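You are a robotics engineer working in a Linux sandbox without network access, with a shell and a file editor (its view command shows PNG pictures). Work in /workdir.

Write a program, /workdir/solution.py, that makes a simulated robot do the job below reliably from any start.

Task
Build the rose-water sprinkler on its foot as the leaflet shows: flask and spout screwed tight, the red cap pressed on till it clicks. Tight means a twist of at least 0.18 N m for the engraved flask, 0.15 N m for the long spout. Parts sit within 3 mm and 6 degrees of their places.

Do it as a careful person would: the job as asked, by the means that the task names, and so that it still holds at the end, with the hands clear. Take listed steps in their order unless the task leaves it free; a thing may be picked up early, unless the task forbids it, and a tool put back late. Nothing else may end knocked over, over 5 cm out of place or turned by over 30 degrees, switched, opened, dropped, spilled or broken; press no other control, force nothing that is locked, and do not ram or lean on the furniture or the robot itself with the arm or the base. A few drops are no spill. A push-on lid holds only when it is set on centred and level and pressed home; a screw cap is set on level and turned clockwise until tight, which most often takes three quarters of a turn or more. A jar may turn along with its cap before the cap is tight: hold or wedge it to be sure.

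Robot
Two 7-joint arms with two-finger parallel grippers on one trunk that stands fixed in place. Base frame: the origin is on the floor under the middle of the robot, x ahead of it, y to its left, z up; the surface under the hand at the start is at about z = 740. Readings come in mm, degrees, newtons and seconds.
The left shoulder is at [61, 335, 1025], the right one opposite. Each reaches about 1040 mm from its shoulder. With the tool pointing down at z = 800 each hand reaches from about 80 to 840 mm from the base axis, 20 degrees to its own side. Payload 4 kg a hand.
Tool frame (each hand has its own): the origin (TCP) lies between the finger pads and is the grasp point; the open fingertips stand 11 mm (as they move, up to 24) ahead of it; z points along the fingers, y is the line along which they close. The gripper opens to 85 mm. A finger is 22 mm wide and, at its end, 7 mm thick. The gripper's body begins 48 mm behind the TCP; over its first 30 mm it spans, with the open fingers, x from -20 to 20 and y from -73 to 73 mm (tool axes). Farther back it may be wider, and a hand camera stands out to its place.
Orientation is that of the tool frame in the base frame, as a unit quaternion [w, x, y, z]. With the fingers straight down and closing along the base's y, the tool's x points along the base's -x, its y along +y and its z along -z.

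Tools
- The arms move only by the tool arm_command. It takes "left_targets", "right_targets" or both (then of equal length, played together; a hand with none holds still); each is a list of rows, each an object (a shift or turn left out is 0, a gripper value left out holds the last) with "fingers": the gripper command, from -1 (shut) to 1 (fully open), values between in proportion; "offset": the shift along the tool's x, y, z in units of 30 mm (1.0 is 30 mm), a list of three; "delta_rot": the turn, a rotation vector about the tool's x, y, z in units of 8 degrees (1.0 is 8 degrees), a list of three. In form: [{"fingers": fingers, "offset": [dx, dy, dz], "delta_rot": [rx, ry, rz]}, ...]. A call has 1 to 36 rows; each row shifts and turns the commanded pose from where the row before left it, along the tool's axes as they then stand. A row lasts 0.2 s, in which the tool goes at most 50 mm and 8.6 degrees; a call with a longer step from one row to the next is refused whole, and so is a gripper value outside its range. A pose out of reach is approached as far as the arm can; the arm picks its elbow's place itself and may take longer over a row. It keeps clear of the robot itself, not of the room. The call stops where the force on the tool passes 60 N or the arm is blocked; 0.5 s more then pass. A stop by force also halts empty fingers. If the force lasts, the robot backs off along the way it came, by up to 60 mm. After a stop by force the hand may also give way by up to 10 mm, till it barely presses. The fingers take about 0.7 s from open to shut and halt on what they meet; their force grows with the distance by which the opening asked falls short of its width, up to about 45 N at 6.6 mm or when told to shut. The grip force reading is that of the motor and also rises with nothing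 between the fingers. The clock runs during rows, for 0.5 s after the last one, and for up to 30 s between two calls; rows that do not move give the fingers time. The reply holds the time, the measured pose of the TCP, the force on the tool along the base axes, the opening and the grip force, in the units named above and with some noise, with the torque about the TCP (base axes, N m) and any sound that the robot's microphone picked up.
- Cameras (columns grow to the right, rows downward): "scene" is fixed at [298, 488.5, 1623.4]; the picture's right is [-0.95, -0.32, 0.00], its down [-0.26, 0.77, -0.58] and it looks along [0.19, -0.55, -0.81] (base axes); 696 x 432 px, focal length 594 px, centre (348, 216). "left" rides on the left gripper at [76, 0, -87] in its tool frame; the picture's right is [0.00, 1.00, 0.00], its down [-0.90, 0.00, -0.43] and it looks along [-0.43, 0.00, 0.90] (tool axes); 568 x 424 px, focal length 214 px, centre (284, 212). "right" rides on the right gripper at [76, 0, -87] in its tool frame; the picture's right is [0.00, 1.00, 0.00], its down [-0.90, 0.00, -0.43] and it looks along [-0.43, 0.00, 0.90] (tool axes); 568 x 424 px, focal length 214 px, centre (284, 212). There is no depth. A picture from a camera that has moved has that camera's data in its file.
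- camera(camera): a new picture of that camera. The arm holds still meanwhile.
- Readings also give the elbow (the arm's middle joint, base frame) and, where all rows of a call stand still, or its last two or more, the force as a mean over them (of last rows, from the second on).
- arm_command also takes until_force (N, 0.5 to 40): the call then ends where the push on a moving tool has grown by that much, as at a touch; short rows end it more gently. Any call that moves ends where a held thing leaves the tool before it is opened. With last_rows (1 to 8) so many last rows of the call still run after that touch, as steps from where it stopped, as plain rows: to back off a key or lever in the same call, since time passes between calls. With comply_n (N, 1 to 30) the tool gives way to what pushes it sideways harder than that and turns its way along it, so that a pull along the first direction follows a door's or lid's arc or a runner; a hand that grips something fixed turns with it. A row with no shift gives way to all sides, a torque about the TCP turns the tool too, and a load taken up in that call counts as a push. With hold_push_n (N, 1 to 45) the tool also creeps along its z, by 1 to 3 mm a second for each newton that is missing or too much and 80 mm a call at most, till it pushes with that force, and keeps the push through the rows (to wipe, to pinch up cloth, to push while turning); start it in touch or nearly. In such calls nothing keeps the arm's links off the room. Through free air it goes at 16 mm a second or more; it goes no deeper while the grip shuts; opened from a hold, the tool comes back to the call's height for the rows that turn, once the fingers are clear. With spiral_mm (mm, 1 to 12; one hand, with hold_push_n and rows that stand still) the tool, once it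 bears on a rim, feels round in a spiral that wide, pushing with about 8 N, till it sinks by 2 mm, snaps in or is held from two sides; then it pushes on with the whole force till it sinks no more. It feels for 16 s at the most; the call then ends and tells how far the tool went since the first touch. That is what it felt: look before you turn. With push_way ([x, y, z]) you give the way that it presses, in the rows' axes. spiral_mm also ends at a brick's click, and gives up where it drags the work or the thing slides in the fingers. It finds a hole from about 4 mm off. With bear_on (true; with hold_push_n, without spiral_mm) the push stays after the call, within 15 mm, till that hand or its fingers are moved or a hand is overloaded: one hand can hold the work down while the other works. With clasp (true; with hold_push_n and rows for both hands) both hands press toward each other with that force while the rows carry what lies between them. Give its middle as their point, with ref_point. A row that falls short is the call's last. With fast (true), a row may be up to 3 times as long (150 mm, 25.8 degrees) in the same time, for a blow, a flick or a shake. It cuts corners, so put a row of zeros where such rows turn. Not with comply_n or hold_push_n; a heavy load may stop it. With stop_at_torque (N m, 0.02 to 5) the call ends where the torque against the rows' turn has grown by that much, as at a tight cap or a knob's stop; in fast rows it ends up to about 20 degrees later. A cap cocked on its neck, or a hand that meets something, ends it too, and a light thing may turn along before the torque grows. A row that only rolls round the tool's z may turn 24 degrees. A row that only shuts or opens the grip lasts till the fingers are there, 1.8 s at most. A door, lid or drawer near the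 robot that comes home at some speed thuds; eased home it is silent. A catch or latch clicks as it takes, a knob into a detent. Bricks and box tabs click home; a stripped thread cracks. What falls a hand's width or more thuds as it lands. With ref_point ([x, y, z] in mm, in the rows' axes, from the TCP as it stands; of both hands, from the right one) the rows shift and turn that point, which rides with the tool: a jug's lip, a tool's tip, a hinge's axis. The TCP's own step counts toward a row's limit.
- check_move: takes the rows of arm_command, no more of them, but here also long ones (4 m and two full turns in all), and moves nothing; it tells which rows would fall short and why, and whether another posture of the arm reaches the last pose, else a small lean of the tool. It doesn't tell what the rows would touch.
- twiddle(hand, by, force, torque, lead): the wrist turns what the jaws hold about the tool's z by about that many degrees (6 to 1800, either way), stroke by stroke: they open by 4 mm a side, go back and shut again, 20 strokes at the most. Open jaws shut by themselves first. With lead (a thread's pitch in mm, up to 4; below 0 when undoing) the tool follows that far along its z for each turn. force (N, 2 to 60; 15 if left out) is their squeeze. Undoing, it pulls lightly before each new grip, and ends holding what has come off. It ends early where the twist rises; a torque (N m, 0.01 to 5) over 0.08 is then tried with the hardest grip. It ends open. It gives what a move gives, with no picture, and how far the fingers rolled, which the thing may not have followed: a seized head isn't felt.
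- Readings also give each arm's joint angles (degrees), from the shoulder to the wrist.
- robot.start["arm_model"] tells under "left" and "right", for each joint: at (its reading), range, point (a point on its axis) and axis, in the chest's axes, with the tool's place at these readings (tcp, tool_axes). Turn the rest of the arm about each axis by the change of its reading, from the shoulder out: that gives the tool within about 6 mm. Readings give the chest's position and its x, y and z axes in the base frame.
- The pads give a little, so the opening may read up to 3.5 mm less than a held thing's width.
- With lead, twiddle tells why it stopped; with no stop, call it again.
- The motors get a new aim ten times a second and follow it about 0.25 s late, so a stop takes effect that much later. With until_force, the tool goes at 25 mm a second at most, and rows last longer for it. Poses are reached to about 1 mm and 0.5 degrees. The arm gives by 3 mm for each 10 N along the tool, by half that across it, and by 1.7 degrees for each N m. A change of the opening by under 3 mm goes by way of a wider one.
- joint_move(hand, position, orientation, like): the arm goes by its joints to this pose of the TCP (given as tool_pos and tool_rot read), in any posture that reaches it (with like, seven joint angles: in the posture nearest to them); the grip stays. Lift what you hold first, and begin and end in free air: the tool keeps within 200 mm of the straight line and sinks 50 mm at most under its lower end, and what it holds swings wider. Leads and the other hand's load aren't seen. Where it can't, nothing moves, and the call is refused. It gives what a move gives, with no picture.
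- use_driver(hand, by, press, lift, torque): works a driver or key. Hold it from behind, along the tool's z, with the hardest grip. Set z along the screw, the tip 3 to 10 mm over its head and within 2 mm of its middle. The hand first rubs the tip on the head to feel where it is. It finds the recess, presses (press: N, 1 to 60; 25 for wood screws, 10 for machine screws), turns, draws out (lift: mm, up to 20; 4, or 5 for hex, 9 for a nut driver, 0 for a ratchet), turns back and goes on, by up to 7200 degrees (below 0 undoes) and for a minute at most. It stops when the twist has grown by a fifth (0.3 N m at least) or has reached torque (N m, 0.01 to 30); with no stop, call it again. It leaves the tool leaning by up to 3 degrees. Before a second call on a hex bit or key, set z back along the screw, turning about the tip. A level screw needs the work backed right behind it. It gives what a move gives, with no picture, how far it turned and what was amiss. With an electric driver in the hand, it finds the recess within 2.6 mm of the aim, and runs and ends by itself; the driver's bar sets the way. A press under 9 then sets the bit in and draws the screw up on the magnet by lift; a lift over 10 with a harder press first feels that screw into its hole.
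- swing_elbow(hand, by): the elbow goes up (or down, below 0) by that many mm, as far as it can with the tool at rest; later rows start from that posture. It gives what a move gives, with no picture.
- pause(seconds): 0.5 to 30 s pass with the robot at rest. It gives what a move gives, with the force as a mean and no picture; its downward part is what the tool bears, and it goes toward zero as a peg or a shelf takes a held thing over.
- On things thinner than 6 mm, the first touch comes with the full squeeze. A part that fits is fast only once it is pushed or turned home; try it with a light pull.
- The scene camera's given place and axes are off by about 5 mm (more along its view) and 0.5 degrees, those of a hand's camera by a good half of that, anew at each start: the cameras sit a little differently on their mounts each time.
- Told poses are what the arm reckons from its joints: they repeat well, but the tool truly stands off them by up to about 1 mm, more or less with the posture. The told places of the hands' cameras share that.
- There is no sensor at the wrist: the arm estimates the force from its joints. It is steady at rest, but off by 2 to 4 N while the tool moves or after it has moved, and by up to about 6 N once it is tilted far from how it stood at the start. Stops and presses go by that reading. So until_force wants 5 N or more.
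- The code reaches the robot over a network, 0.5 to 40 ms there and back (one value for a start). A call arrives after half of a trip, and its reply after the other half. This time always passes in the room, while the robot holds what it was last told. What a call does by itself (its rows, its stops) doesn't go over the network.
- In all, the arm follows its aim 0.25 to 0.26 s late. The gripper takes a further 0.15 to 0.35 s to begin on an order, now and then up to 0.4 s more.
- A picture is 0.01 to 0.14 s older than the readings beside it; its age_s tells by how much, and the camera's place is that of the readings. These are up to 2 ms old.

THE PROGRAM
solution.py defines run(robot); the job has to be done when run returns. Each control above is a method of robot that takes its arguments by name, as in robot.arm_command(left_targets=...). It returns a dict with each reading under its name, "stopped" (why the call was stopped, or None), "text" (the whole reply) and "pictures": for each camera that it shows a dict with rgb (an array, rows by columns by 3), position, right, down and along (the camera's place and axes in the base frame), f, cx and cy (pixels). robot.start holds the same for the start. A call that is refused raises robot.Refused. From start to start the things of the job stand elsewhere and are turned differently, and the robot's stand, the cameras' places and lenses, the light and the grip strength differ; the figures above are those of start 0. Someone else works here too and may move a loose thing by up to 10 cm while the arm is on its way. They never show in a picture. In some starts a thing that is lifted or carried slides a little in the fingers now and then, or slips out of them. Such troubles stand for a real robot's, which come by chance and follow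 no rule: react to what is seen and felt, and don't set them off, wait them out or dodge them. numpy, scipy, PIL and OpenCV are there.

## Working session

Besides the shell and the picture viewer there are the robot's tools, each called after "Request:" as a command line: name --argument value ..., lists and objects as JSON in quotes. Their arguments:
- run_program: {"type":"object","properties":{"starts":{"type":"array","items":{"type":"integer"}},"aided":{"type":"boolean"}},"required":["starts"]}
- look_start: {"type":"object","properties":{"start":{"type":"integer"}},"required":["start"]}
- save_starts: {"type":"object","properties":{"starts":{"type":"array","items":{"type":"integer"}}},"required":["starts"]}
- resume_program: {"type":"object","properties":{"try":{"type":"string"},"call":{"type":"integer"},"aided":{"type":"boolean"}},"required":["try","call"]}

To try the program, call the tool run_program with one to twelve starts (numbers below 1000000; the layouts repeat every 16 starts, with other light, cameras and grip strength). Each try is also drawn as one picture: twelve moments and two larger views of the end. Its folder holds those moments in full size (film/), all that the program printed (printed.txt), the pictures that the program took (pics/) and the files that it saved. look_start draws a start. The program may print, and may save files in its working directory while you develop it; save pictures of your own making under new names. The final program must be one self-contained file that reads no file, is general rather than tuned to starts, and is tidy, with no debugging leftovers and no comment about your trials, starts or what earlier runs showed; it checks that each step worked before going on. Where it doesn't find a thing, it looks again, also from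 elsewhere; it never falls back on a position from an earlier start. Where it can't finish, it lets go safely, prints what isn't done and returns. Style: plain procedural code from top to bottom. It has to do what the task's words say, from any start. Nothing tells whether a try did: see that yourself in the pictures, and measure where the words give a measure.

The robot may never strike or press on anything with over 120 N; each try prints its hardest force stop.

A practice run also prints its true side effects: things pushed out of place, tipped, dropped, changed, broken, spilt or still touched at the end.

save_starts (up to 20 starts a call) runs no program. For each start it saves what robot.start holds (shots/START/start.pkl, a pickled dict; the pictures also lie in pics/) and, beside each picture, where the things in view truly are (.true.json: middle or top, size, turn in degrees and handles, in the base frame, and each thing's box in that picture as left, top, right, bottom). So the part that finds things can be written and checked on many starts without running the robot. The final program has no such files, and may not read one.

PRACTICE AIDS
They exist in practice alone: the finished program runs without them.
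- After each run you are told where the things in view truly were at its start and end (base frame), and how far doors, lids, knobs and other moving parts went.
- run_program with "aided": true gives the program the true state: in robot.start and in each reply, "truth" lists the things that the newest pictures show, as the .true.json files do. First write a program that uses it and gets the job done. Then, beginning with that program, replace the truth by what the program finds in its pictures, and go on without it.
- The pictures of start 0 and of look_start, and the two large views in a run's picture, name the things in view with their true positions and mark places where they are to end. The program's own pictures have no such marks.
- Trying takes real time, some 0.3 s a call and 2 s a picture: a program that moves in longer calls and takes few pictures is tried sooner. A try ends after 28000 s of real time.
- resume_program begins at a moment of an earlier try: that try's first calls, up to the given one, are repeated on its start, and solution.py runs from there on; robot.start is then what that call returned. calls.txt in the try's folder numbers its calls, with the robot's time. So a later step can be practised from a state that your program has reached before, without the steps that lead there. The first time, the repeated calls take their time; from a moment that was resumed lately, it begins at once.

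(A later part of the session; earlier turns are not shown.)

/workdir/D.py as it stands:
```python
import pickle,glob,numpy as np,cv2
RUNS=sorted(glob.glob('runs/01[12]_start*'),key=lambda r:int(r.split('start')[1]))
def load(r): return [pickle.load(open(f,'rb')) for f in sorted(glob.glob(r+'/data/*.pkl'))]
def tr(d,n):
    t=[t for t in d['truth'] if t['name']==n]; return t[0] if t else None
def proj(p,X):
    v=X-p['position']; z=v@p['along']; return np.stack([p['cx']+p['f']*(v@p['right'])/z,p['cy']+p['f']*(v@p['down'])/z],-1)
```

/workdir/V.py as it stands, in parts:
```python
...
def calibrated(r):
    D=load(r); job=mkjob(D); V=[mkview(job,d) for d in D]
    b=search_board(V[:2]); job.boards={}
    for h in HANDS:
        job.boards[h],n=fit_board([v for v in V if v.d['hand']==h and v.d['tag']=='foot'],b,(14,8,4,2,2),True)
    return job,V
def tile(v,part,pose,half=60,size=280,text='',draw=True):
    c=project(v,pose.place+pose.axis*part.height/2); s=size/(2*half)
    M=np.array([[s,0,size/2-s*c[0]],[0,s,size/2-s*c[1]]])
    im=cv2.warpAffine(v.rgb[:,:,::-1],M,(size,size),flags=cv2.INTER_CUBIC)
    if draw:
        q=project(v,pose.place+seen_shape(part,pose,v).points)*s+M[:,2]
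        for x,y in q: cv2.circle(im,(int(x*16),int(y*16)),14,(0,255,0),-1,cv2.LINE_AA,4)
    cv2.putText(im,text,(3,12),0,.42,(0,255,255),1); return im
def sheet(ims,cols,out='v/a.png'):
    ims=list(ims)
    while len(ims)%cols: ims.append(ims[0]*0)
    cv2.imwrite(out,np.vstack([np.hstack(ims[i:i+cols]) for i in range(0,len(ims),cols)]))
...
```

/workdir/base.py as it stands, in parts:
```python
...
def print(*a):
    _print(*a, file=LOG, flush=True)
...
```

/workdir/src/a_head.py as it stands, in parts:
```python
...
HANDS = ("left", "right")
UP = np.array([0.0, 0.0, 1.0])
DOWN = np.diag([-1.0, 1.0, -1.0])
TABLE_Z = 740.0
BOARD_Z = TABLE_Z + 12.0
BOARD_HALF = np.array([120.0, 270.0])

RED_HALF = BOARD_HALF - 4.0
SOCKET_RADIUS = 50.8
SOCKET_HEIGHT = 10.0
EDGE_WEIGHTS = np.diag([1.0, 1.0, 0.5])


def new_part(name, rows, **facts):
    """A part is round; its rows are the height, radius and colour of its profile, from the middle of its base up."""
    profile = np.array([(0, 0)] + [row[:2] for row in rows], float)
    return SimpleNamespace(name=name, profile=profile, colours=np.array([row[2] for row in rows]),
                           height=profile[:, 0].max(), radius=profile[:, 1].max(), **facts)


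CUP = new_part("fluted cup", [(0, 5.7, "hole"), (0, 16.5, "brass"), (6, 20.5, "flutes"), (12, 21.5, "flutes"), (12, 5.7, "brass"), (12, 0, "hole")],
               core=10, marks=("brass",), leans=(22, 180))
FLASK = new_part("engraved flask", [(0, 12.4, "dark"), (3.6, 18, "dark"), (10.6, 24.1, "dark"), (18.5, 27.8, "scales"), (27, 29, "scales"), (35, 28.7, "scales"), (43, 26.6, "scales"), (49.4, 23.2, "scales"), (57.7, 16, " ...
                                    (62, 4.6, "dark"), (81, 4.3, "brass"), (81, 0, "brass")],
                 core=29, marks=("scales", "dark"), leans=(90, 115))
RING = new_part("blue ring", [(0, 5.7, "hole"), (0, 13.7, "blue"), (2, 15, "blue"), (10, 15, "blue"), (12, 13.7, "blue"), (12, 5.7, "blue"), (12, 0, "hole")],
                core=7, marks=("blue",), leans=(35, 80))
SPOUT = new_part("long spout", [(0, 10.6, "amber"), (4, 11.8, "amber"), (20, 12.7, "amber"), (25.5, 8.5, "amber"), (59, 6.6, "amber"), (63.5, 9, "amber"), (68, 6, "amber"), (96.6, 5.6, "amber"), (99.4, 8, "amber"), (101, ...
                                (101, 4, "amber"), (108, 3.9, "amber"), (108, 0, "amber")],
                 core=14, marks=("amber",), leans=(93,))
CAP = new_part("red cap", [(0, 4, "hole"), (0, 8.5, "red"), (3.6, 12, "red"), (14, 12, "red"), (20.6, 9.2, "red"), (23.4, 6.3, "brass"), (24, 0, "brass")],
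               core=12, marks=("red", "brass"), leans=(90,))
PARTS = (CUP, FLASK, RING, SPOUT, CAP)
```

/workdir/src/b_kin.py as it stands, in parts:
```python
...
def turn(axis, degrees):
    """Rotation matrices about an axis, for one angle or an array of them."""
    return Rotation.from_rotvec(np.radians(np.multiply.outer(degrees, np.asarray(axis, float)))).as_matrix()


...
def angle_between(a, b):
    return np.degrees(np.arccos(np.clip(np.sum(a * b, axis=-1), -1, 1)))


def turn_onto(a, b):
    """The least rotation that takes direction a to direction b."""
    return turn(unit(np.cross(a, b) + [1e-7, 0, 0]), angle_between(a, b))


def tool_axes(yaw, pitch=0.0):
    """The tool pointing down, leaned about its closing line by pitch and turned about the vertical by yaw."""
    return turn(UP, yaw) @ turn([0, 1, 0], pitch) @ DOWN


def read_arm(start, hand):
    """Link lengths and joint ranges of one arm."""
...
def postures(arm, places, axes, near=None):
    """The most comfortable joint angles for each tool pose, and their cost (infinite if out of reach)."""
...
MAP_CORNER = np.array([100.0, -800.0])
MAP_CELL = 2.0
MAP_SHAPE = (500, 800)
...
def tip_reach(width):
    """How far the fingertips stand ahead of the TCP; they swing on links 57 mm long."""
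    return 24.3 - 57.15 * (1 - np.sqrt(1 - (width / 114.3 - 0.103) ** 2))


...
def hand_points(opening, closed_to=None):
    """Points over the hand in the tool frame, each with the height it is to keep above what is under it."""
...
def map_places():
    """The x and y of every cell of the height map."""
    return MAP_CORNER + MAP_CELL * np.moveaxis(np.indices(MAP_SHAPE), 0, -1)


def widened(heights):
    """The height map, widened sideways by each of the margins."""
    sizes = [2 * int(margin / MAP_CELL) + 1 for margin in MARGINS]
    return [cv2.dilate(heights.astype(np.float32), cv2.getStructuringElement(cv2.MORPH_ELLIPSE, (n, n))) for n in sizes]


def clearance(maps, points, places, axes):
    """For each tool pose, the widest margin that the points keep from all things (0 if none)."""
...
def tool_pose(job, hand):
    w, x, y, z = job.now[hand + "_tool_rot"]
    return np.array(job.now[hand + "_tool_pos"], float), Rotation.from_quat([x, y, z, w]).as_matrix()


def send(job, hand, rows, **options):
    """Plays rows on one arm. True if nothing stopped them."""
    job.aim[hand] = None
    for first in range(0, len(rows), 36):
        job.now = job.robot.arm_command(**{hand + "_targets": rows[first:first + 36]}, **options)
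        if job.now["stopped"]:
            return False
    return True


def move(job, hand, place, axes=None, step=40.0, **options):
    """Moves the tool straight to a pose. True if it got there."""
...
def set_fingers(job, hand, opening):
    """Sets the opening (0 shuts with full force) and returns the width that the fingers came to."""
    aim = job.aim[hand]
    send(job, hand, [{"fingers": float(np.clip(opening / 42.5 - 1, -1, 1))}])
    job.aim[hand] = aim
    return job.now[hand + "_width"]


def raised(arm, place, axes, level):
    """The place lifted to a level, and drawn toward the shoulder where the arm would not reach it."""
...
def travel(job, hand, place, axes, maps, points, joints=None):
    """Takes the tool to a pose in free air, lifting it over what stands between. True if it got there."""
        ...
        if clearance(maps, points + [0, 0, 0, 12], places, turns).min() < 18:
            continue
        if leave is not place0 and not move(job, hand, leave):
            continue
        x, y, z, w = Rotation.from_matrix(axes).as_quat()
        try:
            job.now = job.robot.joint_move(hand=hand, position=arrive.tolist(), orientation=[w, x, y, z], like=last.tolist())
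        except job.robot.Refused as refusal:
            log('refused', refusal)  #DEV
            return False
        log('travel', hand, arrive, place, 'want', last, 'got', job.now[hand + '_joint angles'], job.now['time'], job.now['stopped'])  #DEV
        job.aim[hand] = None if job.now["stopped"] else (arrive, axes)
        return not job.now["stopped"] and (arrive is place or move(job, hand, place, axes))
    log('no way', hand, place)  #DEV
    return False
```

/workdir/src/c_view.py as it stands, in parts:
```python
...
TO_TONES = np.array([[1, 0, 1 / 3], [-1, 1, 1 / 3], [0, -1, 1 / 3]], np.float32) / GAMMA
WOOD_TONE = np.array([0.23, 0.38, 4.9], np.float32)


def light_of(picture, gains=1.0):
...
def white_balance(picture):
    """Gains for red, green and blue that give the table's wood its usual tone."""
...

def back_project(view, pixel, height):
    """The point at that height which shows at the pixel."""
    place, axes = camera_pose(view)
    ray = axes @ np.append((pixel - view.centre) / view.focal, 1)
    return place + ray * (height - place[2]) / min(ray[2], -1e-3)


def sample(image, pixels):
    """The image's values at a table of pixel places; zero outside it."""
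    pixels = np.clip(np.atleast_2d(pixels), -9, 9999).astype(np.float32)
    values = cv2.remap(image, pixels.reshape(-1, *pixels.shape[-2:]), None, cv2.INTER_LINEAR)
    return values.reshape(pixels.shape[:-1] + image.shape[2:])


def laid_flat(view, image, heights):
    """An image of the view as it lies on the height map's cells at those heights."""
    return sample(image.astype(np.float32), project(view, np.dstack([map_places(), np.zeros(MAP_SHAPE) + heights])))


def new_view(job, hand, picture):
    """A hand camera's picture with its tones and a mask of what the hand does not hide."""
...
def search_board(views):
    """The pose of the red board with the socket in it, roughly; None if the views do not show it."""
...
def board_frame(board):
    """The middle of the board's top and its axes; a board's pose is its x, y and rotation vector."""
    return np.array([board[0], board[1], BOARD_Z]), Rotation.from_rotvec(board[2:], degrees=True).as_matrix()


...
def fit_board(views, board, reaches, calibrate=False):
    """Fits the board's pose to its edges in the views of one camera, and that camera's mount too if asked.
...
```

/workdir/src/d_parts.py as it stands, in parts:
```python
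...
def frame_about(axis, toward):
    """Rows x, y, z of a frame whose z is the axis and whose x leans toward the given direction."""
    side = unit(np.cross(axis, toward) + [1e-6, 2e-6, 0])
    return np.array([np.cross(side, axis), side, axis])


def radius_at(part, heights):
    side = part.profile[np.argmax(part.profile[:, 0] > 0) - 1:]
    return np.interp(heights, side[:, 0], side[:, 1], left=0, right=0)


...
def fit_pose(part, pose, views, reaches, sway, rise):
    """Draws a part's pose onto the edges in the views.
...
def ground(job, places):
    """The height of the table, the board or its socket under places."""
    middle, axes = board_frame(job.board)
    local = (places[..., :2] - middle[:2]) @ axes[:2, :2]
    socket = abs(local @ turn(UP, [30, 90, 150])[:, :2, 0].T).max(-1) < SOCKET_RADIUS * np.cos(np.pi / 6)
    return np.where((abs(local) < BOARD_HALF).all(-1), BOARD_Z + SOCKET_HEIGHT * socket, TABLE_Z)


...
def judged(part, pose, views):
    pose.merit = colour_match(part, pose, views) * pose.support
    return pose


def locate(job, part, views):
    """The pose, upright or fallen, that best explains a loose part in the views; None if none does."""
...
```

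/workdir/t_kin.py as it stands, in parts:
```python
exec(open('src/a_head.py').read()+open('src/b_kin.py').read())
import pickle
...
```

```bash
cd /workdir && cp -r src src_ctx3 && python3 - <<'E'
s=open('src/a_head.py').read()
i=s.index('RED_HALF =')
s=s[:i].rstrip()+'''
RED_HALF = BOARD_HALF - 4.0
SOCKET_RADIUS = 50.8
SOCKET_HEIGHT = 10.0
PEGS = ((50, -150), (34, 125))


def new_part(name, rows, **facts):
    """A round part. Its rows give the height, radius and colour of its profile, from its base up.

    core: the height of its middle; marks: the colours to find it by; leans: how it can lie;
    waist, width, bite: where it is gripped, how wide it is there, how far the fingertips reach past that;
    steady: the lean from which it still settles upright;
    stud, seat: the heights over the board of the stud that it goes onto and of its base once it is home;
    proud: how far above its seat it stays when it is only set on.
    """
    profile = np.array([(0, 0)] + [row[:2] for row in rows], float)
    return SimpleNamespace(name=name, profile=profile, colours=np.array([row[2] for row in rows]),
                           height=profile[:, 0].max(), radius=profile[:, 1].max(), **facts)


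FOOT = new_part("foot", [(0, 33, "brass"), (10, 33, "brass"), (34, 10, "brass"), (34, 4.6, "brass"), (55, 4.6, "brass")], seat=0)
CUP = new_part("fluted cup",
               [(0, 5.7, "hole"), (0, 16.5, "brass"), (6, 20.5, "flutes"), (12, 21.5, "flutes"), (12, 5.7, "brass"), (12, 0, "hole")],
               core=10, marks=("brass",), leans=(22, 180), waist=10.5, width=44.5, bite=9, steady=45, stud=55, seat=34, proud=0)
FLASK = new_part("engraved flask",
                 [(0, 12.4, "dark"), (3.6, 18, "dark"), (10.6, 24.1, "dark"), (18.5, 27.8, "scales"), (27, 29, "scales"),
                  (35, 28.7, "scales"), (43, 26.6, "scales"), (49.4, 23.2, "scales"), (57.7, 16, "dark"), (62, 7.5, "dark"),
                  (62, 4.6, "dark"), (81, 4.3, "brass"), (81, 0, "brass")],
                 core=29, marks=("scales", "dark"), leans=(90, 115), waist=29, width=57, bite=9, steady=10, stud=55, seat=46, proud=4)
RING = new_part("blue ring",
                [(0, 5.7, "hole"), (0, 13.7, "blue"), (2, 15, "blue"), (10, 15, "blue"), (12, 13.7, "blue"), (12, 5.7, "blue"), (12, 0, "hole")],
                core=7, marks=("blue",), leans=(35, 80), waist=8, width=29.6, bite=6.5, steady=40, stud=127, seat=106, proud=0)
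SPOUT = new_part("long spout",
                 [(0, 10.6, "amber"), (4, 11.8, "amber"), (20, 12.7, "amber"), (25.5, 8.5, "amber"), (59, 6.6, "amber"),
                  (63.5, 9, "amber"), (68, 6, "amber"), (96.6, 5.6, "amber"), (99.4, 8, "amber"), (101, 7.7, "amber"),
                  (101, 4, "amber"), (108, 3.9, "amber"), (108, 0, "amber")],
                 core=14, marks=("amber",), leans=(93,), waist=63.5, width=17.5, bite=14, steady=4, stud=127, seat=118, proud=4.5)
CAP = new_part("red cap",
               [(0, 4, "hole"), (0, 8.5, "red"), (3.6, 12, "red"), (14, 12, "red"), (20.6, 9.2, "red"), (23.4, 6.3, "brass"), (24, 0, "brass")],
               core=12, marks=("red", "brass"), leans=(90,), waist=11, width=24.5, bite=8, steady=15, stud=226, seat=218, proud=1)
PARTS = (CUP, FLASK, RING, SPOUT, CAP)
'''
open('src/a_head.py','w').write(s)
s=open('src/c_view.py').read()
s=s.replace("WOOD_TONE = np.array([0.23, 0.38, 4.9], np.float32)\n","WOOD_TONE = np.array([0.23, 0.38, 4.9], np.float32)\nEDGE_WEIGHTS = np.diag([1.0, 1.0, 0.5])\n")
i=s.index('def back_project'); j=s.index('def sample')
s=s[:i]+s[j:]
open('src/c_view.py','w').write(s)
E
cat > /tmp/cl.py <<'E'
exec(open('V.py').read())
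log=lambda *a:None
def clutter(job):
    places = map_places()
    ahead = places[..., 0] - job.board[0]
    covered = (job.bare < 0.5) & (ground(job, places) == TABLE_Z) & (ahead > -BOARD_HALF[0])
    return covered
ims=[]
for r in [RUNS[i] for i in (2,5,6,7,8,9,10,13)]:
    job,V=calibrated(r); job.board=job.boards['left']
    g=ground(job,map_places())
    job.bare=np.max([laid_flat(v,v.colours['bare']*v.open,g) for v in V if v.d['tag'] in('start','survey','foot')],0)
    c=clutter(job)
    o=cv2.morphologyEx(c.astype(np.uint8),cv2.MORPH_OPEN,cv2.getStructuringElement(cv2.MORPH_ELLIPSE,(7,7)))
    im=np.dstack([job.bare*255,job.bare*255,np.maximum(job.bare,o)*255]).astype(np.uint8)[::-1,::-1].copy()
    cv2.putText(im,r[-7:],(3,14),0,.5,(0,255,255),1)
    ims.append(cv2.resize(im,None,fx=.8,fy=.8,interpolation=cv2.INTER_AREA))
sheet(ims,2)
E
OMP_NUM_THREADS=1 python3 /tmp/cl.py
```

```text
(no output)
```

View /workdir/v/a.png

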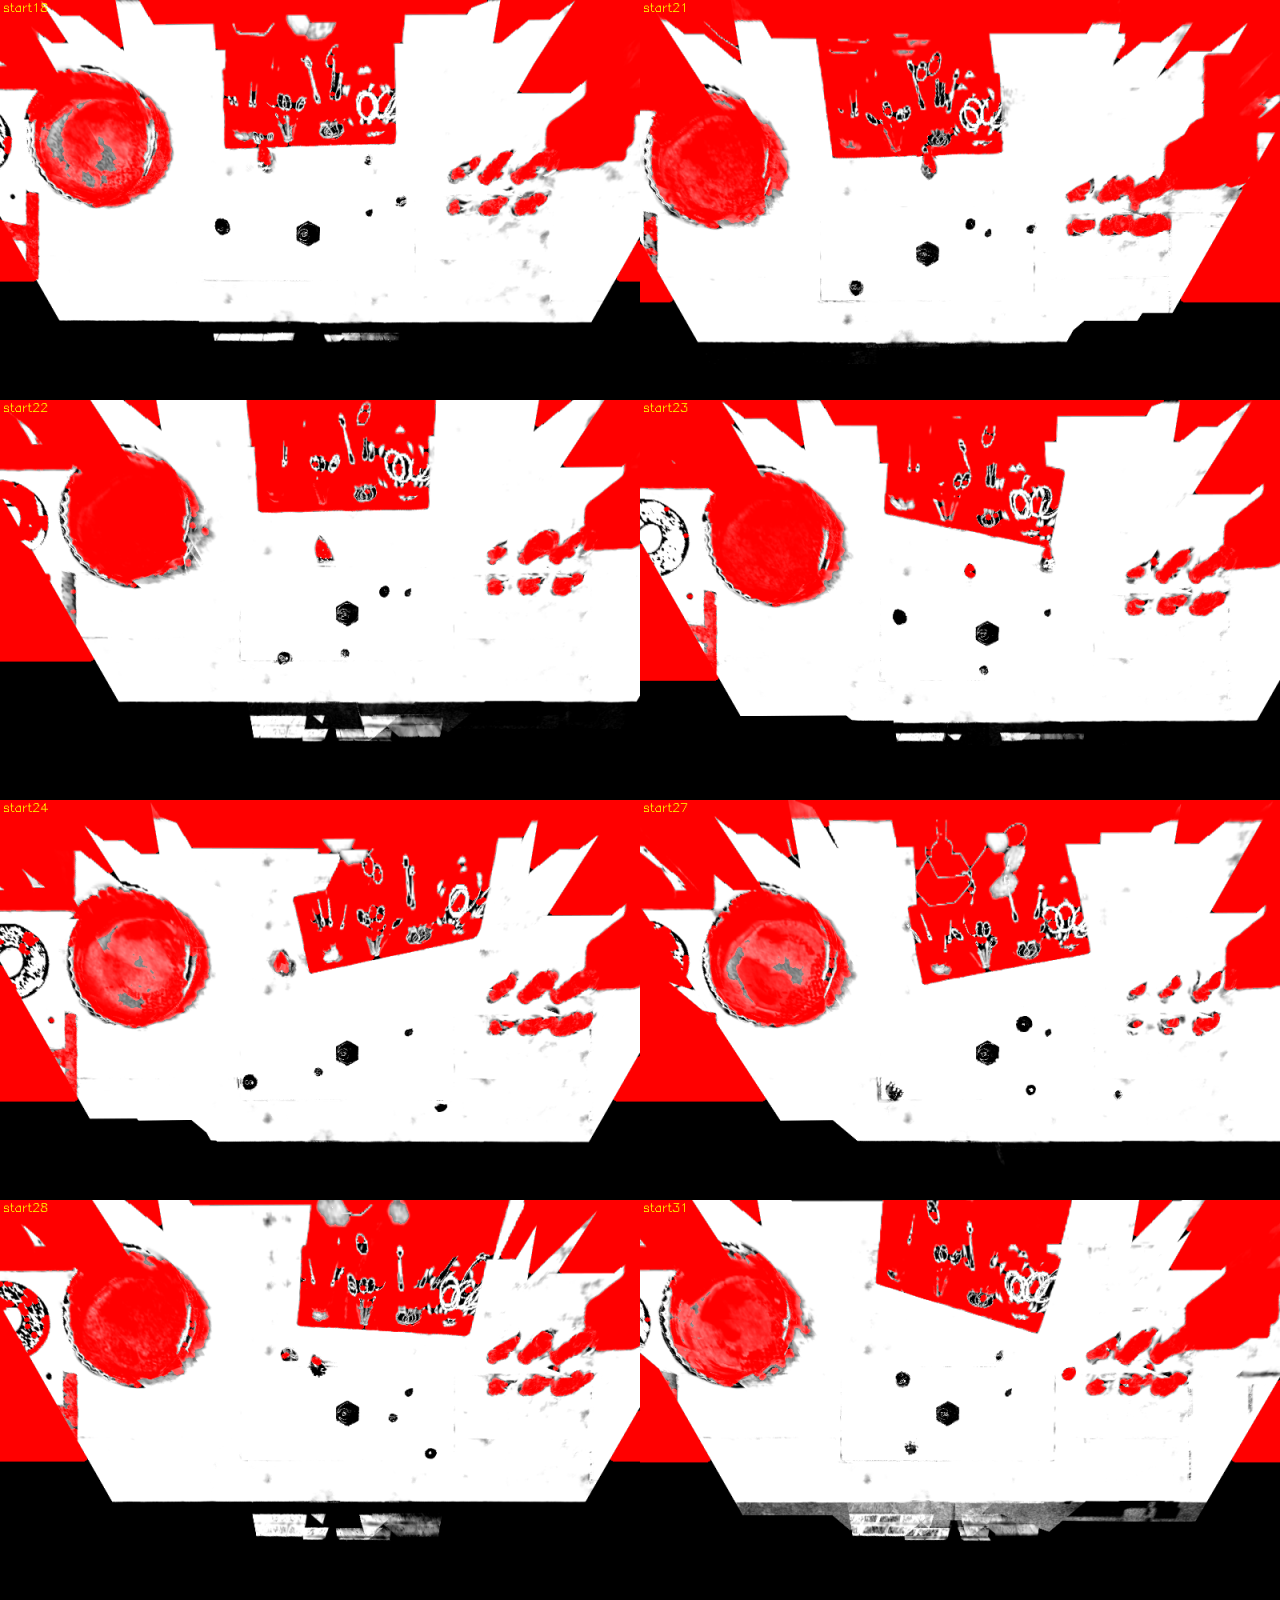

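```bash
cd /workdir && cat > src/e_look.py <<'E'


# ---------------------------------------------------------------- what stands where

def disc(radius):
    size = int(2 * radius / MAP_CELL) | 1
    return cv2.getStructuringElement(cv2.MORPH_ELLIPSE, (size, size))


def core_of(part, pose):
    return pose.place + part.core * pose.axis


def stack_pose(job, height):
    """The pose of a part that stands over the foot, at that height above the board."""
    middle, axes = board_frame(job.board)
    return SimpleNamespace(place=middle + height * axes[:, 2], axis=axes[:, 2])


def part_heights(part, pose, step=3.0):
    """A height map of one part alone."""
    along = np.arange(0, part.height + 0.1, part.height / np.ceil(part.height / step))
    centres, radii = pose.place + along[:, None] * pose.axis, radius_at(part, along)
    tops = centres[:, 2] + radii * np.linalg.norm(pose.axis[:2])
    heights = np.zeros(MAP_SHAPE, np.float32)
    for i in np.argsort(tops):
        row, column = np.rint((centres[i, :2] - MAP_CORNER) / MAP_CELL).astype(int)
        cv2.circle(heights, (int(column), int(row)), int(radii[i] / MAP_CELL + 0.7), tops[i], -1)
    return heights


def clutter_heights(job, known):
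    """Heights to allow for wherever the table has not been seen bare; beyond the board they rise like the leaflet."""
    ahead = map_places()[..., 0] - job.board[0]
    covered = (job.bare < 0.5) & (ground(job, map_places()) == TABLE_Z) & (ahead > -BOARD_HALF[0])
    covered &= cv2.dilate(known, disc(10)) == 0
    covered = cv2.morphologyEx(covered.astype(np.uint8), cv2.MORPH_OPEN, disc(7))
    covered = cv2.erode(cv2.dilate(covered, disc(40)), disc(36))
    depth = MAP_CELL * np.cumsum(covered * (ahead > BOARD_HALF[0]), axis=0)
    return TABLE_Z + covered * np.minimum(65 + 1.8 * depth, 275)


def height_maps(job, without=None, stack=True):
    """Widened height maps of all that is known to stand on the table, less one loose part."""
    middle, axes = board_frame(job.board)
    loose = {part.name: part_heights(part, job.loose[part.name]) for part in PARTS if part.name in job.loose}
    layers = [ground(job, map_places()), clutter_heights(job, sum(loose.values(), np.zeros(MAP_SHAPE)))]
    layers += [heights for name, heights in loose.items() if without is None or name != without.name]
    layers += [part_heights(PEG, SimpleNamespace(place=middle + axes[:, :2] @ place, axis=UP)) for place in PEG_PLACES]
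    layers += [part_heights(part, stack_pose(job, part.seat)) for part in job.built if stack]
    return widened(np.max(layers, axis=0))


def pose_costs(job, hand, places, axes, maps, points, lift=0.0):
    """How awkward each tool pose is, when reached from lift above; infinite if out of reach or not clear of things."""
    arm = job.arms[hand]
    joints, costs = postures(arm, places, axes, np.array(job.now[hand + "_joint angles"]))
    if lift:
        costs += postures(arm, places + lift * UP, axes, joints)[1] / 2
    wrists = places - arm.hand * axes[..., 2]
    costs[(wrists[:, 1] * arm.side < -150) | (np.linalg.norm(wrists[:, :2], axis=1) < 260)] = np.inf
    possible = np.isfinite(costs)
    margins = clearance(maps, points, places[possible], axes[possible])
    costs[possible] += np.where(margins > 0, 24 / np.maximum(margins, 1), np.inf)
    return costs


# ---------------------------------------------------------------- looking

def take_view(job, hand):
    reply = job.robot.camera(camera=hand)  #DEV
    keep(job, hand, reply)  #DEV
    return new_view(job, hand, reply["pictures"][hand])  #DEV
    return new_view(job, hand, job.robot.camera(camera=hand)["pictures"][hand])


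def note_bare(job, views):
    for view in views:
        job.bare = np.maximum(job.bare, laid_flat(view, view.colours["bare"] * view.open, ground(job, map_places())))


def go_empty(job, hand, place, axes):
    return travel(job, hand, np.array(place, float), axes, height_maps(job), hand_points(85))


def park(job, hand):
    side = job.arms[hand].side
    place = np.array([330, side * 470, 1020])
    return np.linalg.norm(tool_pose(job, hand)[0] - place) < 20 or go_empty(job, hand, place, tool_axes(side * 60))


def work_with(job, hand):
    """Gets the other hand out of the way, and takes the board's pose as this hand's camera has it."""
    parked = park(job, other_hand(hand))
    job.board = job.cameras[hand].board
    return parked


def other_hand(hand):
    return HANDS[1 - HANDS.index(hand)]


def views_from(job, hand, stations):
    """Views from stations over the board: how far ahead of the foot, how far to the hand's side, how high, and the yaw."""
    side, views = job.arms[hand].side, []
    if job.now[hand + "_width"] < 80:
        set_fingers(job, hand, 85)
    for ahead, aside, height, yaw in stations:
        place = np.append(job.board[:2] + [ahead, side * aside], BOARD_Z + height)
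        axes = tool_axes(side * yaw)
        if go_empty(job, hand, raised(job.arms[hand], place, axes, 0), axes):
            views.append(take_view(job, hand))
            note_bare(job, views[-1:])
    return views


def note_parts(job, views, parts):
    """Notes where the views show those loose parts, unless they were seen better before."""
    for part in parts:
        pose = locate(job, part, views) if views else None
        if pose and (part.name not in job.loose or pose.merit > job.loose[part.name].merit):
            job.loose[part.name] = pose
        log('noted', part.name, told(job, part, pose))  #DEV


def find_board(job):
    """Finds the board roughly, in the start's pictures or else from other places."""
    views = []
    for hand in HANDS:
        picture = job.robot.start["pictures"][hand]
        job.cameras[hand] = SimpleNamespace(mount=np.zeros(6), gains=white_balance(picture))
        views.append(new_view(job, hand, picture))
    job.board = search_board(views)
    for ahead, aside in ((420, 150), (320, 260), (520, 200)):
        if job.board is not None:
            break
        for hand in HANDS:
            move(job, hand, np.array([ahead, job.arms[hand].side * aside, 1080.0]))
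            views.append(take_view(job, hand))
        job.board = search_board(views[-4:])
    if job.board is None:
        return False
    note_bare(job, views)
    for camera in job.cameras.values():
        camera.board = job.board
    return True


def survey(job, hand):
    """Looks over the hand's side of the table, and learns from the socket how its camera sits."""
    if not work_with(job, hand):
        return False
    wide = views_from(job, hand, SURVEY_STATIONS[0])
    for extra in (0, 40, 80):
        close = views_from(job, hand, [(0, 0, height, yaw + extra) for height, yaw in ((233, 20), (133, 20), (133, 140), (133, 260))])
        if len(close) < 3:
            continue
        job.cameras[hand].mount = np.zeros(6)
        board, agreeing = fit_board(close, job.board, (14, 8, 4, 2, 2), calibrate=True)
        log('calibrated', hand, board, agreeing, job.cameras[hand].mount)  #DEV
        if agreeing > 45:
            job.board = job.cameras[hand].board = board
            note_parts(job, wide + close, PARTS)
            return True
    return False


def refit_board(job, hand, view):
    """Takes the board's pose anew from one view, if the view shows enough of it."""
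    for reaches in ((4, 2), (24, 12, 6, 3, 2)):
        board, agreeing = fit_board([view], job.board, reaches)
        log('   board', board - job.board, agreeing)  #DEV
        if agreeing > 30:
            job.board = job.cameras[hand].board = board
            return


def look_closely(job, hand, part):
    """Two views of a loose part from near by, from well different sides."""
    core, views, yaws = core_of(part, job.loose[part.name]), [], []
    if job.now[hand + "_width"] < 80:
        set_fingers(job, hand, 85)
    choices = np.array([(yaw, pitch, distance) for yaw in range(0, 360, 15) for pitch in (0, -20, 20)
                        for distance in (90, 120, 150, 190)], float)
    axes = np.array([tool_axes(yaw, pitch) for yaw, pitch, _ in choices])
    places = core + 20 * UP - 25 * axes[..., 0] - choices[:, 2:] * axes[..., 2]
    maps, points = height_maps(job), hand_points(85)
    for _ in range(4):
        costs = pose_costs(job, hand, places, axes, maps, points + [0, 0, 0, 15]) + choices[:, 2] / 20 + abs(choices[:, 1]) / 8
        for yaw in yaws:
            costs += np.maximum(110 - abs((choices[:, 0] - yaw + 180) % 360 - 180), 0) / 10
        best = costs.argmin()
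        if len(views) == 2 or not np.isfinite(costs[best]):
            break
        yaws.append(choices[best, 0])
        if travel(job, hand, places[best], axes[best], maps, points):
            views.append(take_view(job, hand))
    note_bare(job, views)
    return views


def search(job, part, round_):
    """Looks over the whole table for a part, from other places in each round."""
    for hand in HANDS:
        if part.name not in job.loose and work_with(job, hand):
            note_parts(job, views_from(job, hand, SURVEY_STATIONS[round_ % len(SURVEY_STATIONS)]), [part])
    return part.name in job.loose


def confirm(job, hand, part):
    """Looks closely at a loose part. True once it is seen well, at the place that was looked at."""
    for _ in range(3):
        views = look_closely(job, hand, part)
        expected = core_of(part, job.loose.pop(part.name))
        pose = locate(job, part, views) if views else None
        log('close', part.name, len(views), told(job, part, pose))  #DEV
        if pose is None:
            return False
        job.loose[part.name] = pose
        if pose.merit > 0.33 and np.linalg.norm(core_of(part, pose) - expected) < 40:
            return True
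    del job.loose[part.name]
    return False


def seen_on_stack(job, hand, part):
    """Whether a look from above shows the part in its place on the stack."""
    wanted = stack_pose(job, part.seat)
    axes = np.array([tool_axes(yaw) for yaw in range(0, 360, 15)])
    places = wanted.place + (part.height + 45) * UP - 20 * axes[..., 0]
    if job.now[hand + "_width"] < 60:
        set_fingers(job, hand, 85)
    maps = np.maximum(height_maps(job), widened(part_heights(part, wanted)))
    for _ in range(2):
        costs = pose_costs(job, hand, places, axes, maps, hand_points(85))
        best = costs.argmin()
        if np.isfinite(costs[best]) and travel(job, hand, places[best], axes[best], maps, hand_points(85)):
            view = take_view(job, hand)
            refit_board(job, hand, view)
            wanted = stack_pose(job, part.seat)
            pose = judged(part, fit_pose(part, wanted, [view], (6, 4, 2, 2), 2, 1), [view])
            miss = np.linalg.norm(core_of(part, pose) - core_of(part, wanted))
            log('on stack', part.name, 'miss %.1f' % miss, told(job, part, pose))  #DEV
            if pose.merit > 0.3 and miss < 4:
                return True
        apart = angle_between(axes[..., 0], axes[best, :, 0]) > 80
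        places, axes = places[apart], axes[apart]
    return False
E
cat > src/f_handle.py <<'E'


# ---------------------------------------------------------------- choosing grips

# A hold is a part's place and frame in the tool's frame. Goals are places and frames that a part may be taken to.

def new_hold(part, slant, bite, aside=0.0, waist=None):
    """The part slanted about the closing line, with its waist bite behind the fingertips and aside of their middle."""
    frame = turn([0, 1, 0], slant) @ DOWN
    contact = np.array([aside, 0, tip_reach(part.width) - bite])
    return SimpleNamespace(place=contact - (waist or part.waist) * frame[:, 2], frame=frame)


def tool_poses(hold, places, frames):
    """Where the tool is when the part in that hold has those places and frames."""
    axes = frames @ hold.frame.T
    return places - axes @ hold.place, axes


def part_points(part):
    """Points over a part's side, in its own frame."""
    heights = np.linspace(0, part.height, int(part.height / 6) + 2)
    rim = turn(UP, np.arange(0, 360, 30))[:, :, 0]
    return (radius_at(part, heights)[:, None, None] * rim + heights[:, None, None] * UP).reshape(-1, 3)


def loaded_points(part, hold):
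    """Points over the hand and the part that it holds, which may touch the ground."""
    points = hold.place + part_points(part) @ hold.frame.T
    return np.vstack([hand_points(part.width + 16, part.width), np.c_[points, np.full(len(points), -1.0)]])


def stack_goals(job, part):
    frames = board_frame(job.board)[1] @ turn(UP, np.arange(0, 360, 15))
    places = np.tile(stack_pose(job, part.seat).place, (len(frames), 1))
    return SimpleNamespace(places=places, frames=frames, costs=np.zeros(len(frames)), lift=35, on_stack=True)


def board_goals(job, part, leans):
    """Ways to set a part down on the board at one of those leans."""
    middle, axes = board_frame(job.board)
    spots = middle + [axes[:, :2] @ (x, y) for x in (-70, -20, 30, 70) for y in range(-210, 211, 60) if np.hypot(x, y) > 110]
    frames = np.array([turn(UP, yaw) @ turn([0, 1, 0], lean) for yaw in range(0, 360, 20) for lean in leans])
    bases = -part.core * frames[:, :, 2]
    bases[:, 2] = -(frames[:, 2] @ part_points(part).T).min(1)
    costs = np.tile(np.abs(leans) / part.steady * 2, len(spots) * 18)
    return SimpleNamespace(places=(spots[:, None] + bases).reshape(-1, 3), frames=np.tile(frames, (len(spots), 1, 1)),
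                           costs=costs, lift=40, on_stack=False)


def standing_goals(job, part):
    return board_goals(job, part, np.array([0, -1, 1, -0.5, 0.5]) * part.steady)


def lying_goals(job, hand, part, maps):
    """Ways to lay a part down so that the hand can come at it from its top end."""
    lean = min(part.leans[-1], 118)
    goals = board_goals(job, part, [lean, -lean])
    points = hand_points(part.width + 16, part.width)
    holds = [new_hold(part, slant, part.bite * 0.7) for slant in (lean - 58, 58 - lean)]
    goals.costs = np.min([pose_costs(job, hand, *tool_poses(hold, goals.places, goals.frames @ turn(UP, spin)), maps, points, 40)
                          for hold in holds for spin in (0.0, 180.0)], axis=0)
    return goals


def goal_costs(job, hand, part, hold, goals, maps):
    places, axes = tool_poses(hold, goals.places, goals.frames)
    pitches = angle_between(axes[..., 2], -UP)
    costs = np.where(pitches < (100 if goals.on_stack else 72), goals.costs + (pitches / 30) ** 2, np.inf)
    possible = np.isfinite(costs)
    if possible.any():
        costs[possible] += pose_costs(job, hand, places[possible], axes[possible], maps, loaded_points(part, hold), goals.lift)
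    return costs


def grips_on(job, hand, part, pose):
    """The holds in which the hand can take the loose part, each with the best tool pose for it and its cost."""
    upright = pose.axis[2] == 1
    frames = frame_about(pose.axis, UP + [1e-3, 0, 0]).T @ turn(UP, np.arange(0, 360, 15 if abs(pose.axis[2]) > 0.99 else 180))
    maps, points, grips = height_maps(job, without=part), hand_points(part.width + 16, part.width), []
    for slant in range(-30, 31, 10) if upright else range(-180, 180, 6):
        for share, aside in [(share, aside) for share in (1, 0.7, 0.45) for aside in (0, -5, 5)]:
            hold = new_hold(part, slant, part.bite * share, aside)
            places, axes = tool_poses(hold, pose.place, frames)
            pitches = angle_between(axes[..., 2], -UP)
            places, axes, pitches = (values[pitches < 70] for values in (places, axes, pitches))
            if len(places):
                costs = pose_costs(job, hand, places, axes, maps, points, approach_height(part, pose))
                costs += (pitches / 30) ** 2 + 5 * (1 - share) + abs(aside) / 3 + upright * abs(slant) / 5
                best = costs.argmin()
                grips.append(SimpleNamespace(hold=hold, place=places[best], axes=axes[best], cost=costs[best]))
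    return [grip for grip in grips if np.isfinite(grip.cost)]


def approach_height(part, pose):
    """How far above its grip the hand is clear of the part."""
    return max((part.height - part.waist) * pose.axis[2], 0) + part.radius * np.linalg.norm(pose.axis[:2]) + part.bite + 20


def plan_grip(job, hand, part, pose):
    """The best grip on a loose part and the goals to take it to; None if there is none.

    An upright part, or the spout, goes straight to the stack. Any other is first stood up on the board,
    and where that can't be done in one go it is first laid down turned round.
    """
    grips, maps = grips_on(job, hand, part, pose), height_maps(job, without=part, stack=False)
    direct = pose.axis[2] == 1 or part is SPOUT
    for stage in range(1 if direct else 2):
        goals = stack_goals(job, part) if direct else lying_goals(job, hand, part, maps) if stage else standing_goals(job, part)
        grips.sort(key=lambda grip: grip.cost + (angle_between((goals.frames @ grip.hold.frame.T)[..., 2], -UP).min() / 30) ** 2)
        totals = []
        for grip in grips[:60]:
            totals.append(grip.cost + goal_costs(job, hand, part, grip.hold, goals, maps).min())
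            if np.isfinite(totals).sum() == 8:
                break
        log('plan', part.name, hand, 'stage', stage, 'grips', len(grips), np.array(totals)[:12])  #DEV
        if np.isfinite(totals).any():
            return grips[np.argmin(totals)], goals
    return None


# ---------------------------------------------------------------- handling the parts

def holding(job, hand, part):
    return job.now[hand + "_width"] > 0.4 * part.width


def held_pose(job, hand, hold):
    place, axes = tool_pose(job, hand)
    return SimpleNamespace(place=place + axes @ hold.place, axis=axes @ hold.frame[:, 2])


def rise(job, hand, height):
    place, axes = job.aim[hand] or tool_pose(job, hand)
    return move(job, hand, place + height * UP, axes, step=20)


def let_go(job, hand, part, height):
    set_fingers(job, hand, part.width + 16)
    rise(job, hand, height)


def measure_hold(job, hand, part, hold, view, sway, rise_):
    """The hold as the view shows it, starting from the one expected."""
    pose = judged(part, fit_pose(part, held_pose(job, hand, hold), [view], (10, 7, 4, 3, 2, 2), sway, rise_), [view])
    place, axes = tool_pose(job, hand)
    axis = pose.axis @ axes
    seen = SimpleNamespace(place=(pose.place - place) @ axes, frame=turn_onto(hold.frame[:, 2], axis) @ hold.frame, merit=pose.merit)
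    log('hold', part.name, 'want', hold.place, hold.frame[:, 2] * 57.3, 'seen', seen.place, axis * 57.3, '%.2f' % pose.merit, 'true', true_hold(job, hand, part), 'w', job.now[hand + '_width'])  #DEV
    return seen


def pick_up(job, hand, part, grip):
    """Takes the loose part and lifts it. Returns its hold, or None if the hand is empty."""
    pose = job.loose[part.name]
    lift = approach_height(part, pose)
    set_fingers(job, hand, part.width + 16)
    if not travel(job, hand, grip.place + lift * UP, grip.axes, height_maps(job), hand_points(part.width + 16)):
        return None
    move(job, hand, grip.place, grip.axes, step=5, until_force=8)
    if tool_pose(job, hand)[0][2] - grip.place[2] > 2.5 or abs(set_fingers(job, hand, 0) - part.width) > 5:
        log('missed', part.name, tool_pose(job, hand)[0] - grip.place, job.now[hand + '_width'], job.now['stopped'])  #DEV
        let_go(job, hand, part, lift)
        return None
    log('gripped', part.name, job.now[hand + '_width'], job.now[hand + '_finger_force'], 'pitch %.0f' % angle_between(grip.axes[:, 2], -UP), job.now['time'])  #DEV
    hold = measure_hold(job, hand, part, grip.hold, take_view(job, hand), 2, 0.5)  #DEV
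    hold = grip.hold
    rise(job, hand, 30)
    return hold if holding(job, hand, part) else None


def carry(job, hand, part, hold, goals):
    """Carries the held part to just over the best of the goals. Returns that goal's place and frame, or None."""
    costs = goal_costs(job, hand, part, hold, goals, height_maps(job, without=part, stack=not goals.on_stack))
    best = costs.argmin()
    if not np.isfinite(costs[best]):
        return None
    place, axes = tool_poses(hold, goals.places[best], goals.frames[best])
    if not travel(job, hand, place + goals.lift * UP, axes, height_maps(job, without=part), loaded_points(part, hold)):
        return None
    return goals.places[best], goals.frames[best]


def put_down(job, hand, part, hold, goals):
    """Sets the held part down on the board at one of the goals, or else right where it is."""
    goal = carry(job, hand, part, hold, goals)
    if goal is not None and holding(job, hand, part):
        hold = measure_hold(job, hand, part, hold, take_view(job, hand), 10, 3)
    if holding(job, hand, part):
        place, axes = tool_pose(job, hand)
        drop = held_pose(job, hand, hold).place[2] - TABLE_Z
        move(job, hand, place - drop * UP, axes, step=3, until_force=6)
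        log('put down', part.name, held_pose(job, hand, hold), job.now['stopped'])  #DEV
    job.loose[part.name] = held_pose(job, hand, hold)
    job.loose[part.name].merit = 0
    let_go(job, hand, part, part.height + 20)


def set_on(job, hand, part, hold):
    """Lowers the held part onto its stud and keeps hold of it. True if it went on."""
    for _ in range(3):
        goal = carry(job, hand, part, hold, stack_goals(job, part))
        if goal is None or not holding(job, hand, part):
            return False
        view = take_view(job, hand)
        refit_board(job, hand, view)
        seen = measure_hold(job, hand, part, hold, view, 4, 1.5)
        hold.place, hold.frame = seen.place, seen.frame
        over, axes = tool_poses(hold, stack_pose(job, part.stud + 4).place, goal[1])
        rest = over[2] - (part.stud + 4 - part.seat - part.proud)
        move(job, hand, over, axes, step=10)
        move(job, hand, np.append(over[:2], rest - 5), axes, step=3, until_force=6)
        log('lowered', part.name, 'above rest %.1f' % (tool_pose(job, hand)[0][2] - rest), job.now[hand + '_force'], extra(job.now))  #DEV
        if holding(job, hand, part) and tool_pose(job, hand)[0][2] > rest + 2.5:
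            send(job, hand, [{}] * 5, hold_push_n=8, spiral_mm=5, push_way=(-UP @ axes).tolist())
            log('spiral', part.name, 'above rest %.1f' % (tool_pose(job, hand)[0][2] - rest), job.now[hand + '_force'], extra(job.now))  #DEV
        if not holding(job, hand, part):
            return False
        if tool_pose(job, hand)[0][2] < rest + 2.5:
            return True
        rise(job, hand, 30)
    return False


def grip_on_stack(job, hand, part, hold, spin=0):
    """Brings the open hand to that hold on a part of the stack, so that it can turn by spin from there."""
    goals, points = stack_goals(job, part), hand_points(part.width + 16, part.width)
    maps = height_maps(job, stack=False)
    costs = sum(pose_costs(job, hand, *tool_poses(hold, goals.places, turn(UP, angle) @ goals.frames), maps, points) for angle in (0, spin))
    place, axes = tool_poses(hold, goals.places[costs.argmin()], goals.frames[costs.argmin()])
    over = np.append(place[:2], max(place[2], BOARD_Z + part.seat + part.height + 45))
    maps = np.maximum(height_maps(job), widened(part_heights(part, stack_pose(job, part.seat + part.proud))))
    return np.isfinite(costs.min()) and travel(job, hand, over, axes, maps, points) and move(job, hand, place, axes, step=5, until_force=8)


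def screw_down(job, hand, part, hold):
    """Screws the part that was set on down to its seat. Returns how far it turned, or None if it did not tighten."""
    straight = new_hold(part, 0, part.bite)
    set_fingers(job, hand, part.width + 16)
    axes = tool_pose(job, hand)[1]
    if angle_between(axes[:, 2], -UP) < 12:
        frame = turn_onto(axes @ straight.frame[:, 2], stack_pose(job, 0).axis) @ axes @ straight.frame
        move(job, hand, *tool_poses(straight, stack_pose(job, part.seat + part.proud).place, frame), step=5)
    else:
        rise(job, hand, part.height - part.waist + 45)
        straight.place[2] -= part.proud
        if not grip_on_stack(job, hand, part, straight):
            return None
    turned = 0
    for _ in range(3):
        job.now = job.robot.twiddle(hand=hand, by=1500, force=20, torque=0.3 if part is FLASK else 0.12, lead=1.5)
        job.aim[hand] = None
        turned += job.now["fingers rolled"]
        log('twiddle', part.name, tool_pose(job, hand)[0], extra(job.now), true_turn(job, hand, part))  #DEV
        if job.now["stopped"]:
            return turned if "twist" in job.now["stopped"] else None
    return None


def twist_felt(job, hand):
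    readings = []
    for _ in range(6):
        job.now = job.robot.pause(seconds=0.5)
        readings.append(job.now[hand + "_moment"][2])
    log('   Mz', ' '.join('%.2f' % r for r in readings), 'mean %.3f' % np.mean(readings), job.now[hand + '_force'])  #DEV
    return np.mean(readings)


def tighten(job, hand, part):
    """Grips the spout by its wide base and turns it on."""
    hold = new_hold(part, 40, 7, waist=17)
    set_fingers(job, hand, 45)
    rise(job, hand, part.height - part.waist + 45)
    if not grip_on_stack(job, hand, part, hold, -45):
        return False
    twist_felt(job, hand)
    log('bulb', set_fingers(job, hand, 0), job.now[hand + '_finger_force'])
    twist_felt(job, hand)
    middle = stack_pose(job, part.seat).place
    for _ in range(5):
        place, axes = job.aim[hand] or tool_pose(job, hand)
        move(job, hand, middle + turn(UP, -8) @ (place - middle), turn(UP, -8) @ axes)
        twist_felt(job, hand)
        log('   turned', true_turn(job, hand, part), extra(job.now))  #DEV
    set_fingers(job, hand, 45)
    twist_felt(job, hand)
    rise(job, hand, 120)
    return True


def press_home(job, hand, part):
    """Presses the cap that was set on till it clicks: in the grip, or else with the shut fingertips."""
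    way = (-UP @ tool_pose(job, hand)[1]).tolist()
    for force in (13, 17):
        if not job.clicked:
            send(job, hand, [{}] * 5, hold_push_n=force, push_way=way)
            log('press', force, tool_pose(job, hand)[0], job.now[hand + '_force'], extra(job.now))  #DEV
    let_go(job, hand, part, 40)
    return job.clicked


def fit_part(job, part):
    """Finds a loose part, takes it to the stack and fastens it there. True if it is seen to be in its place."""
    swap = False
    for attempt in range(10):
        if part.name not in job.loose and not search(job, part, attempt):
            continue
        hand = HANDS[int(job.loose[part.name].place[1] < 0) ^ swap]
        if not work_with(job, hand) or not confirm(job, hand, part):
            continue
        pose = job.loose[part.name]
        if angle_between(pose.axis, UP) < 8:
            pose.place, pose.axis = core_of(part, pose) - part.core * UP, UP
            pose.place[2] = ground(job, pose.place)
        plan = plan_grip(job, hand, part, pose)
        swap = plan is None and not swap
        hold = plan and pick_up(job, hand, part, plan[0])
        if not hold:
            continue
        job.clicked = False
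        if not plan[1].on_stack:
            put_down(job, hand, part, hold, plan[1])
            continue
        if not set_on(job, hand, part, hold):
            put_down(job, hand, part, hold, standing_goals(job, part))
            continue
        del job.loose[part.name]
        if part in (FLASK, SPOUT):
            if screw_down(job, hand, part, hold) is None or part is SPOUT and not tighten(job, hand, part):
                return False
        elif part is CAP:
            if not press_home(job, hand, part):
                return False
        else:
            let_go(job, hand, part, 40)
        return seen_on_stack(job, hand, part)
    return False


def run(robot):
    job = SimpleNamespace(robot=robot, now=robot.start, aim=dict.fromkeys(HANDS), cameras={}, board=None,
                          arms={hand: read_arm(robot.start, hand) for hand in HANDS},
                          bare=np.zeros(MAP_SHAPE, np.float32), loose={}, built=[FOOT], clicked=False)
    begin(job)  #DEV
    if find_board(job) and all(survey(job, hand) for hand in HANDS):
        for part in PARTS:
            log('=====', part.name, job.now['time'])  #DEV
            if not fit_part(job, part):
                break
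            job.built.append(part)
    if job.board is not None:
        for hand in HANDS:
            park(job, hand)
    missing = [part.name for part in PARTS[len(job.built) - 1:]]
    print("Not done: " + ", ".join(missing) if missing else "The sprinkler is built.")
E
python3 - <<'E'
s=open('/workdir/src/a_head.py').read()
s=s.replace('PEGS = ((50, -150), (34, 125))\n','''PEG_PLACES = ((50, -150), (34, 125))
SURVEY_STATIONS = ([(-60, 170, 240, 0), (120, 170, 240, 180)], [(-100, 330, 240, 60), (60, 40, 280, 120)],
                   [(-120, 60, 280, 180), (100, 330, 240, 0)])
''')
s=s.replace('FOOT = new_part(','PEG = new_part("peg", [(0, 4.5, "bare"), (15, 4.5, "bare")])\nFOOT = new_part(')
open('/workdir/src/a_head.py','w').write(s)
s=open('/workdir/src/b_kin.py').read()
s=s.replace('''        if job.now["stopped"]:
            return False
    return True
''','''        job.clicked |= any(line.startswith("heard") and ("snap" in line or "click" in line) for line in job.now["text"].splitlines())
        if job.now["stopped"]:
            log('   stopped', extra(job.now))  #DEV
            return False
    return True
''')
s=s.replace('''            log('refused', refusal)  #DEV
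            return False
''','''            log('refused', refusal)  #DEV
            return False
''')
open('/workdir/src/b_kin.py','w').write(s)
E
cat > src/dev.py <<'E'


import pickle as _pk, os as _os
np.set_printoptions(precision=1, suppress=True, linewidth=200)
_LOG = open('log.txt', 'w')
def log(*a):
    print(*a, file=_LOG, flush=True)
_N = [0]
_T = {}
def _upd(tr):
    for t in tr or []: _T[t['name']] = t
def keep(job, hand, reply):
    _N[0] += 1
    _os.makedirs('data', exist_ok=True)
    pic = dict(reply['pictures'][hand]); pic['png'] = cv2.imencode('.png', pic.pop('rgb'))[1]
    _upd(reply.get('truth'))
    cam = job.cameras.get(hand)
    _pk.dump(dict(hand=hand, pic=pic, truth=reply.get('truth'), pose=tool_pose(job, hand), width=job.now[hand + '_width'], time=job.now['time'],
                  camera=cam, board=job.board, loose=job.loose, built=len(job.built)), open('data/%03d.pkl' % _N[0], 'wb'))
    log('pic', _N[0], hand, 't', job.now['time'])
def begin(job):
    for h in HANDS: keep(job, h, job.robot.start)
    _upd(job.robot.start.get('truth'))
def extra(r):
    keys = ('time', '_tool_', '_force:', '_moment', '_width', '_joint angles', '_elbow', 'chest', 'joints allow', 'mean force')
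    return ' | '.join(l[:150] for l in r['text'].split('\n') if not any(k in l.split(':')[0] + ':' for k in keys))
def told(job, part, pose):
    if pose is None: return 'None'
    s = 'mid %s tilt %.0f az %.0f merit %.2f' % (pose.place + pose.axis * part.height / 2, angle_between(pose.axis, UP), np.degrees(np.arctan2(pose.axis[1], pose.axis[0])), pose.merit)
    t = _T.get(part.name)
    return s + (' TRUE %s tilt %s' % (t['centre'], t['tilt']) if t else '')
def true_hold(job, hand, part):
    t = _T.get(part.name)
    if not t: return ''
    p, R = tool_pose(job, hand)
    return 'mid', (np.array(t['centre']) - p) @ R, 'tilt', t['tilt']
def true_turn(job, hand, part):
    if 'truth' not in job.robot.start: return ''
    _upd(job.robot.camera(camera=hand).get('truth'))
    t = _T.get(part.name)
    return 'TRUE', t['centre'], 'yaw', t['yaw'], 'tilt', t['tilt'], 'flask yaw', _T['engraved flask']['yaw']
E
cat > mk.sh <<'E'
#!/bin/bash
# dev build: with logging
cd /workdir && cat src/a_head.py src/b_kin.py src/dev.py src/c_view.py src/d_parts.py src/e_look.py src/f_handle.py > solution.py && python3 -m pyflakes solution.py 2>/dev/null; python3 -c "import ast;ast.parse(open('/workdir/solution.py').read())"; wc -l solution.py
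E
chmod +x mk.sh; ./mk.sh; python3 -c "import pyflakes" 
```

```text
1291 solution.pyTraceback (most recent call last):
  File "<string>", line 1, in <module>
    import pyflakes
ModuleNotFoundError: No module named 'pyflakes'
```

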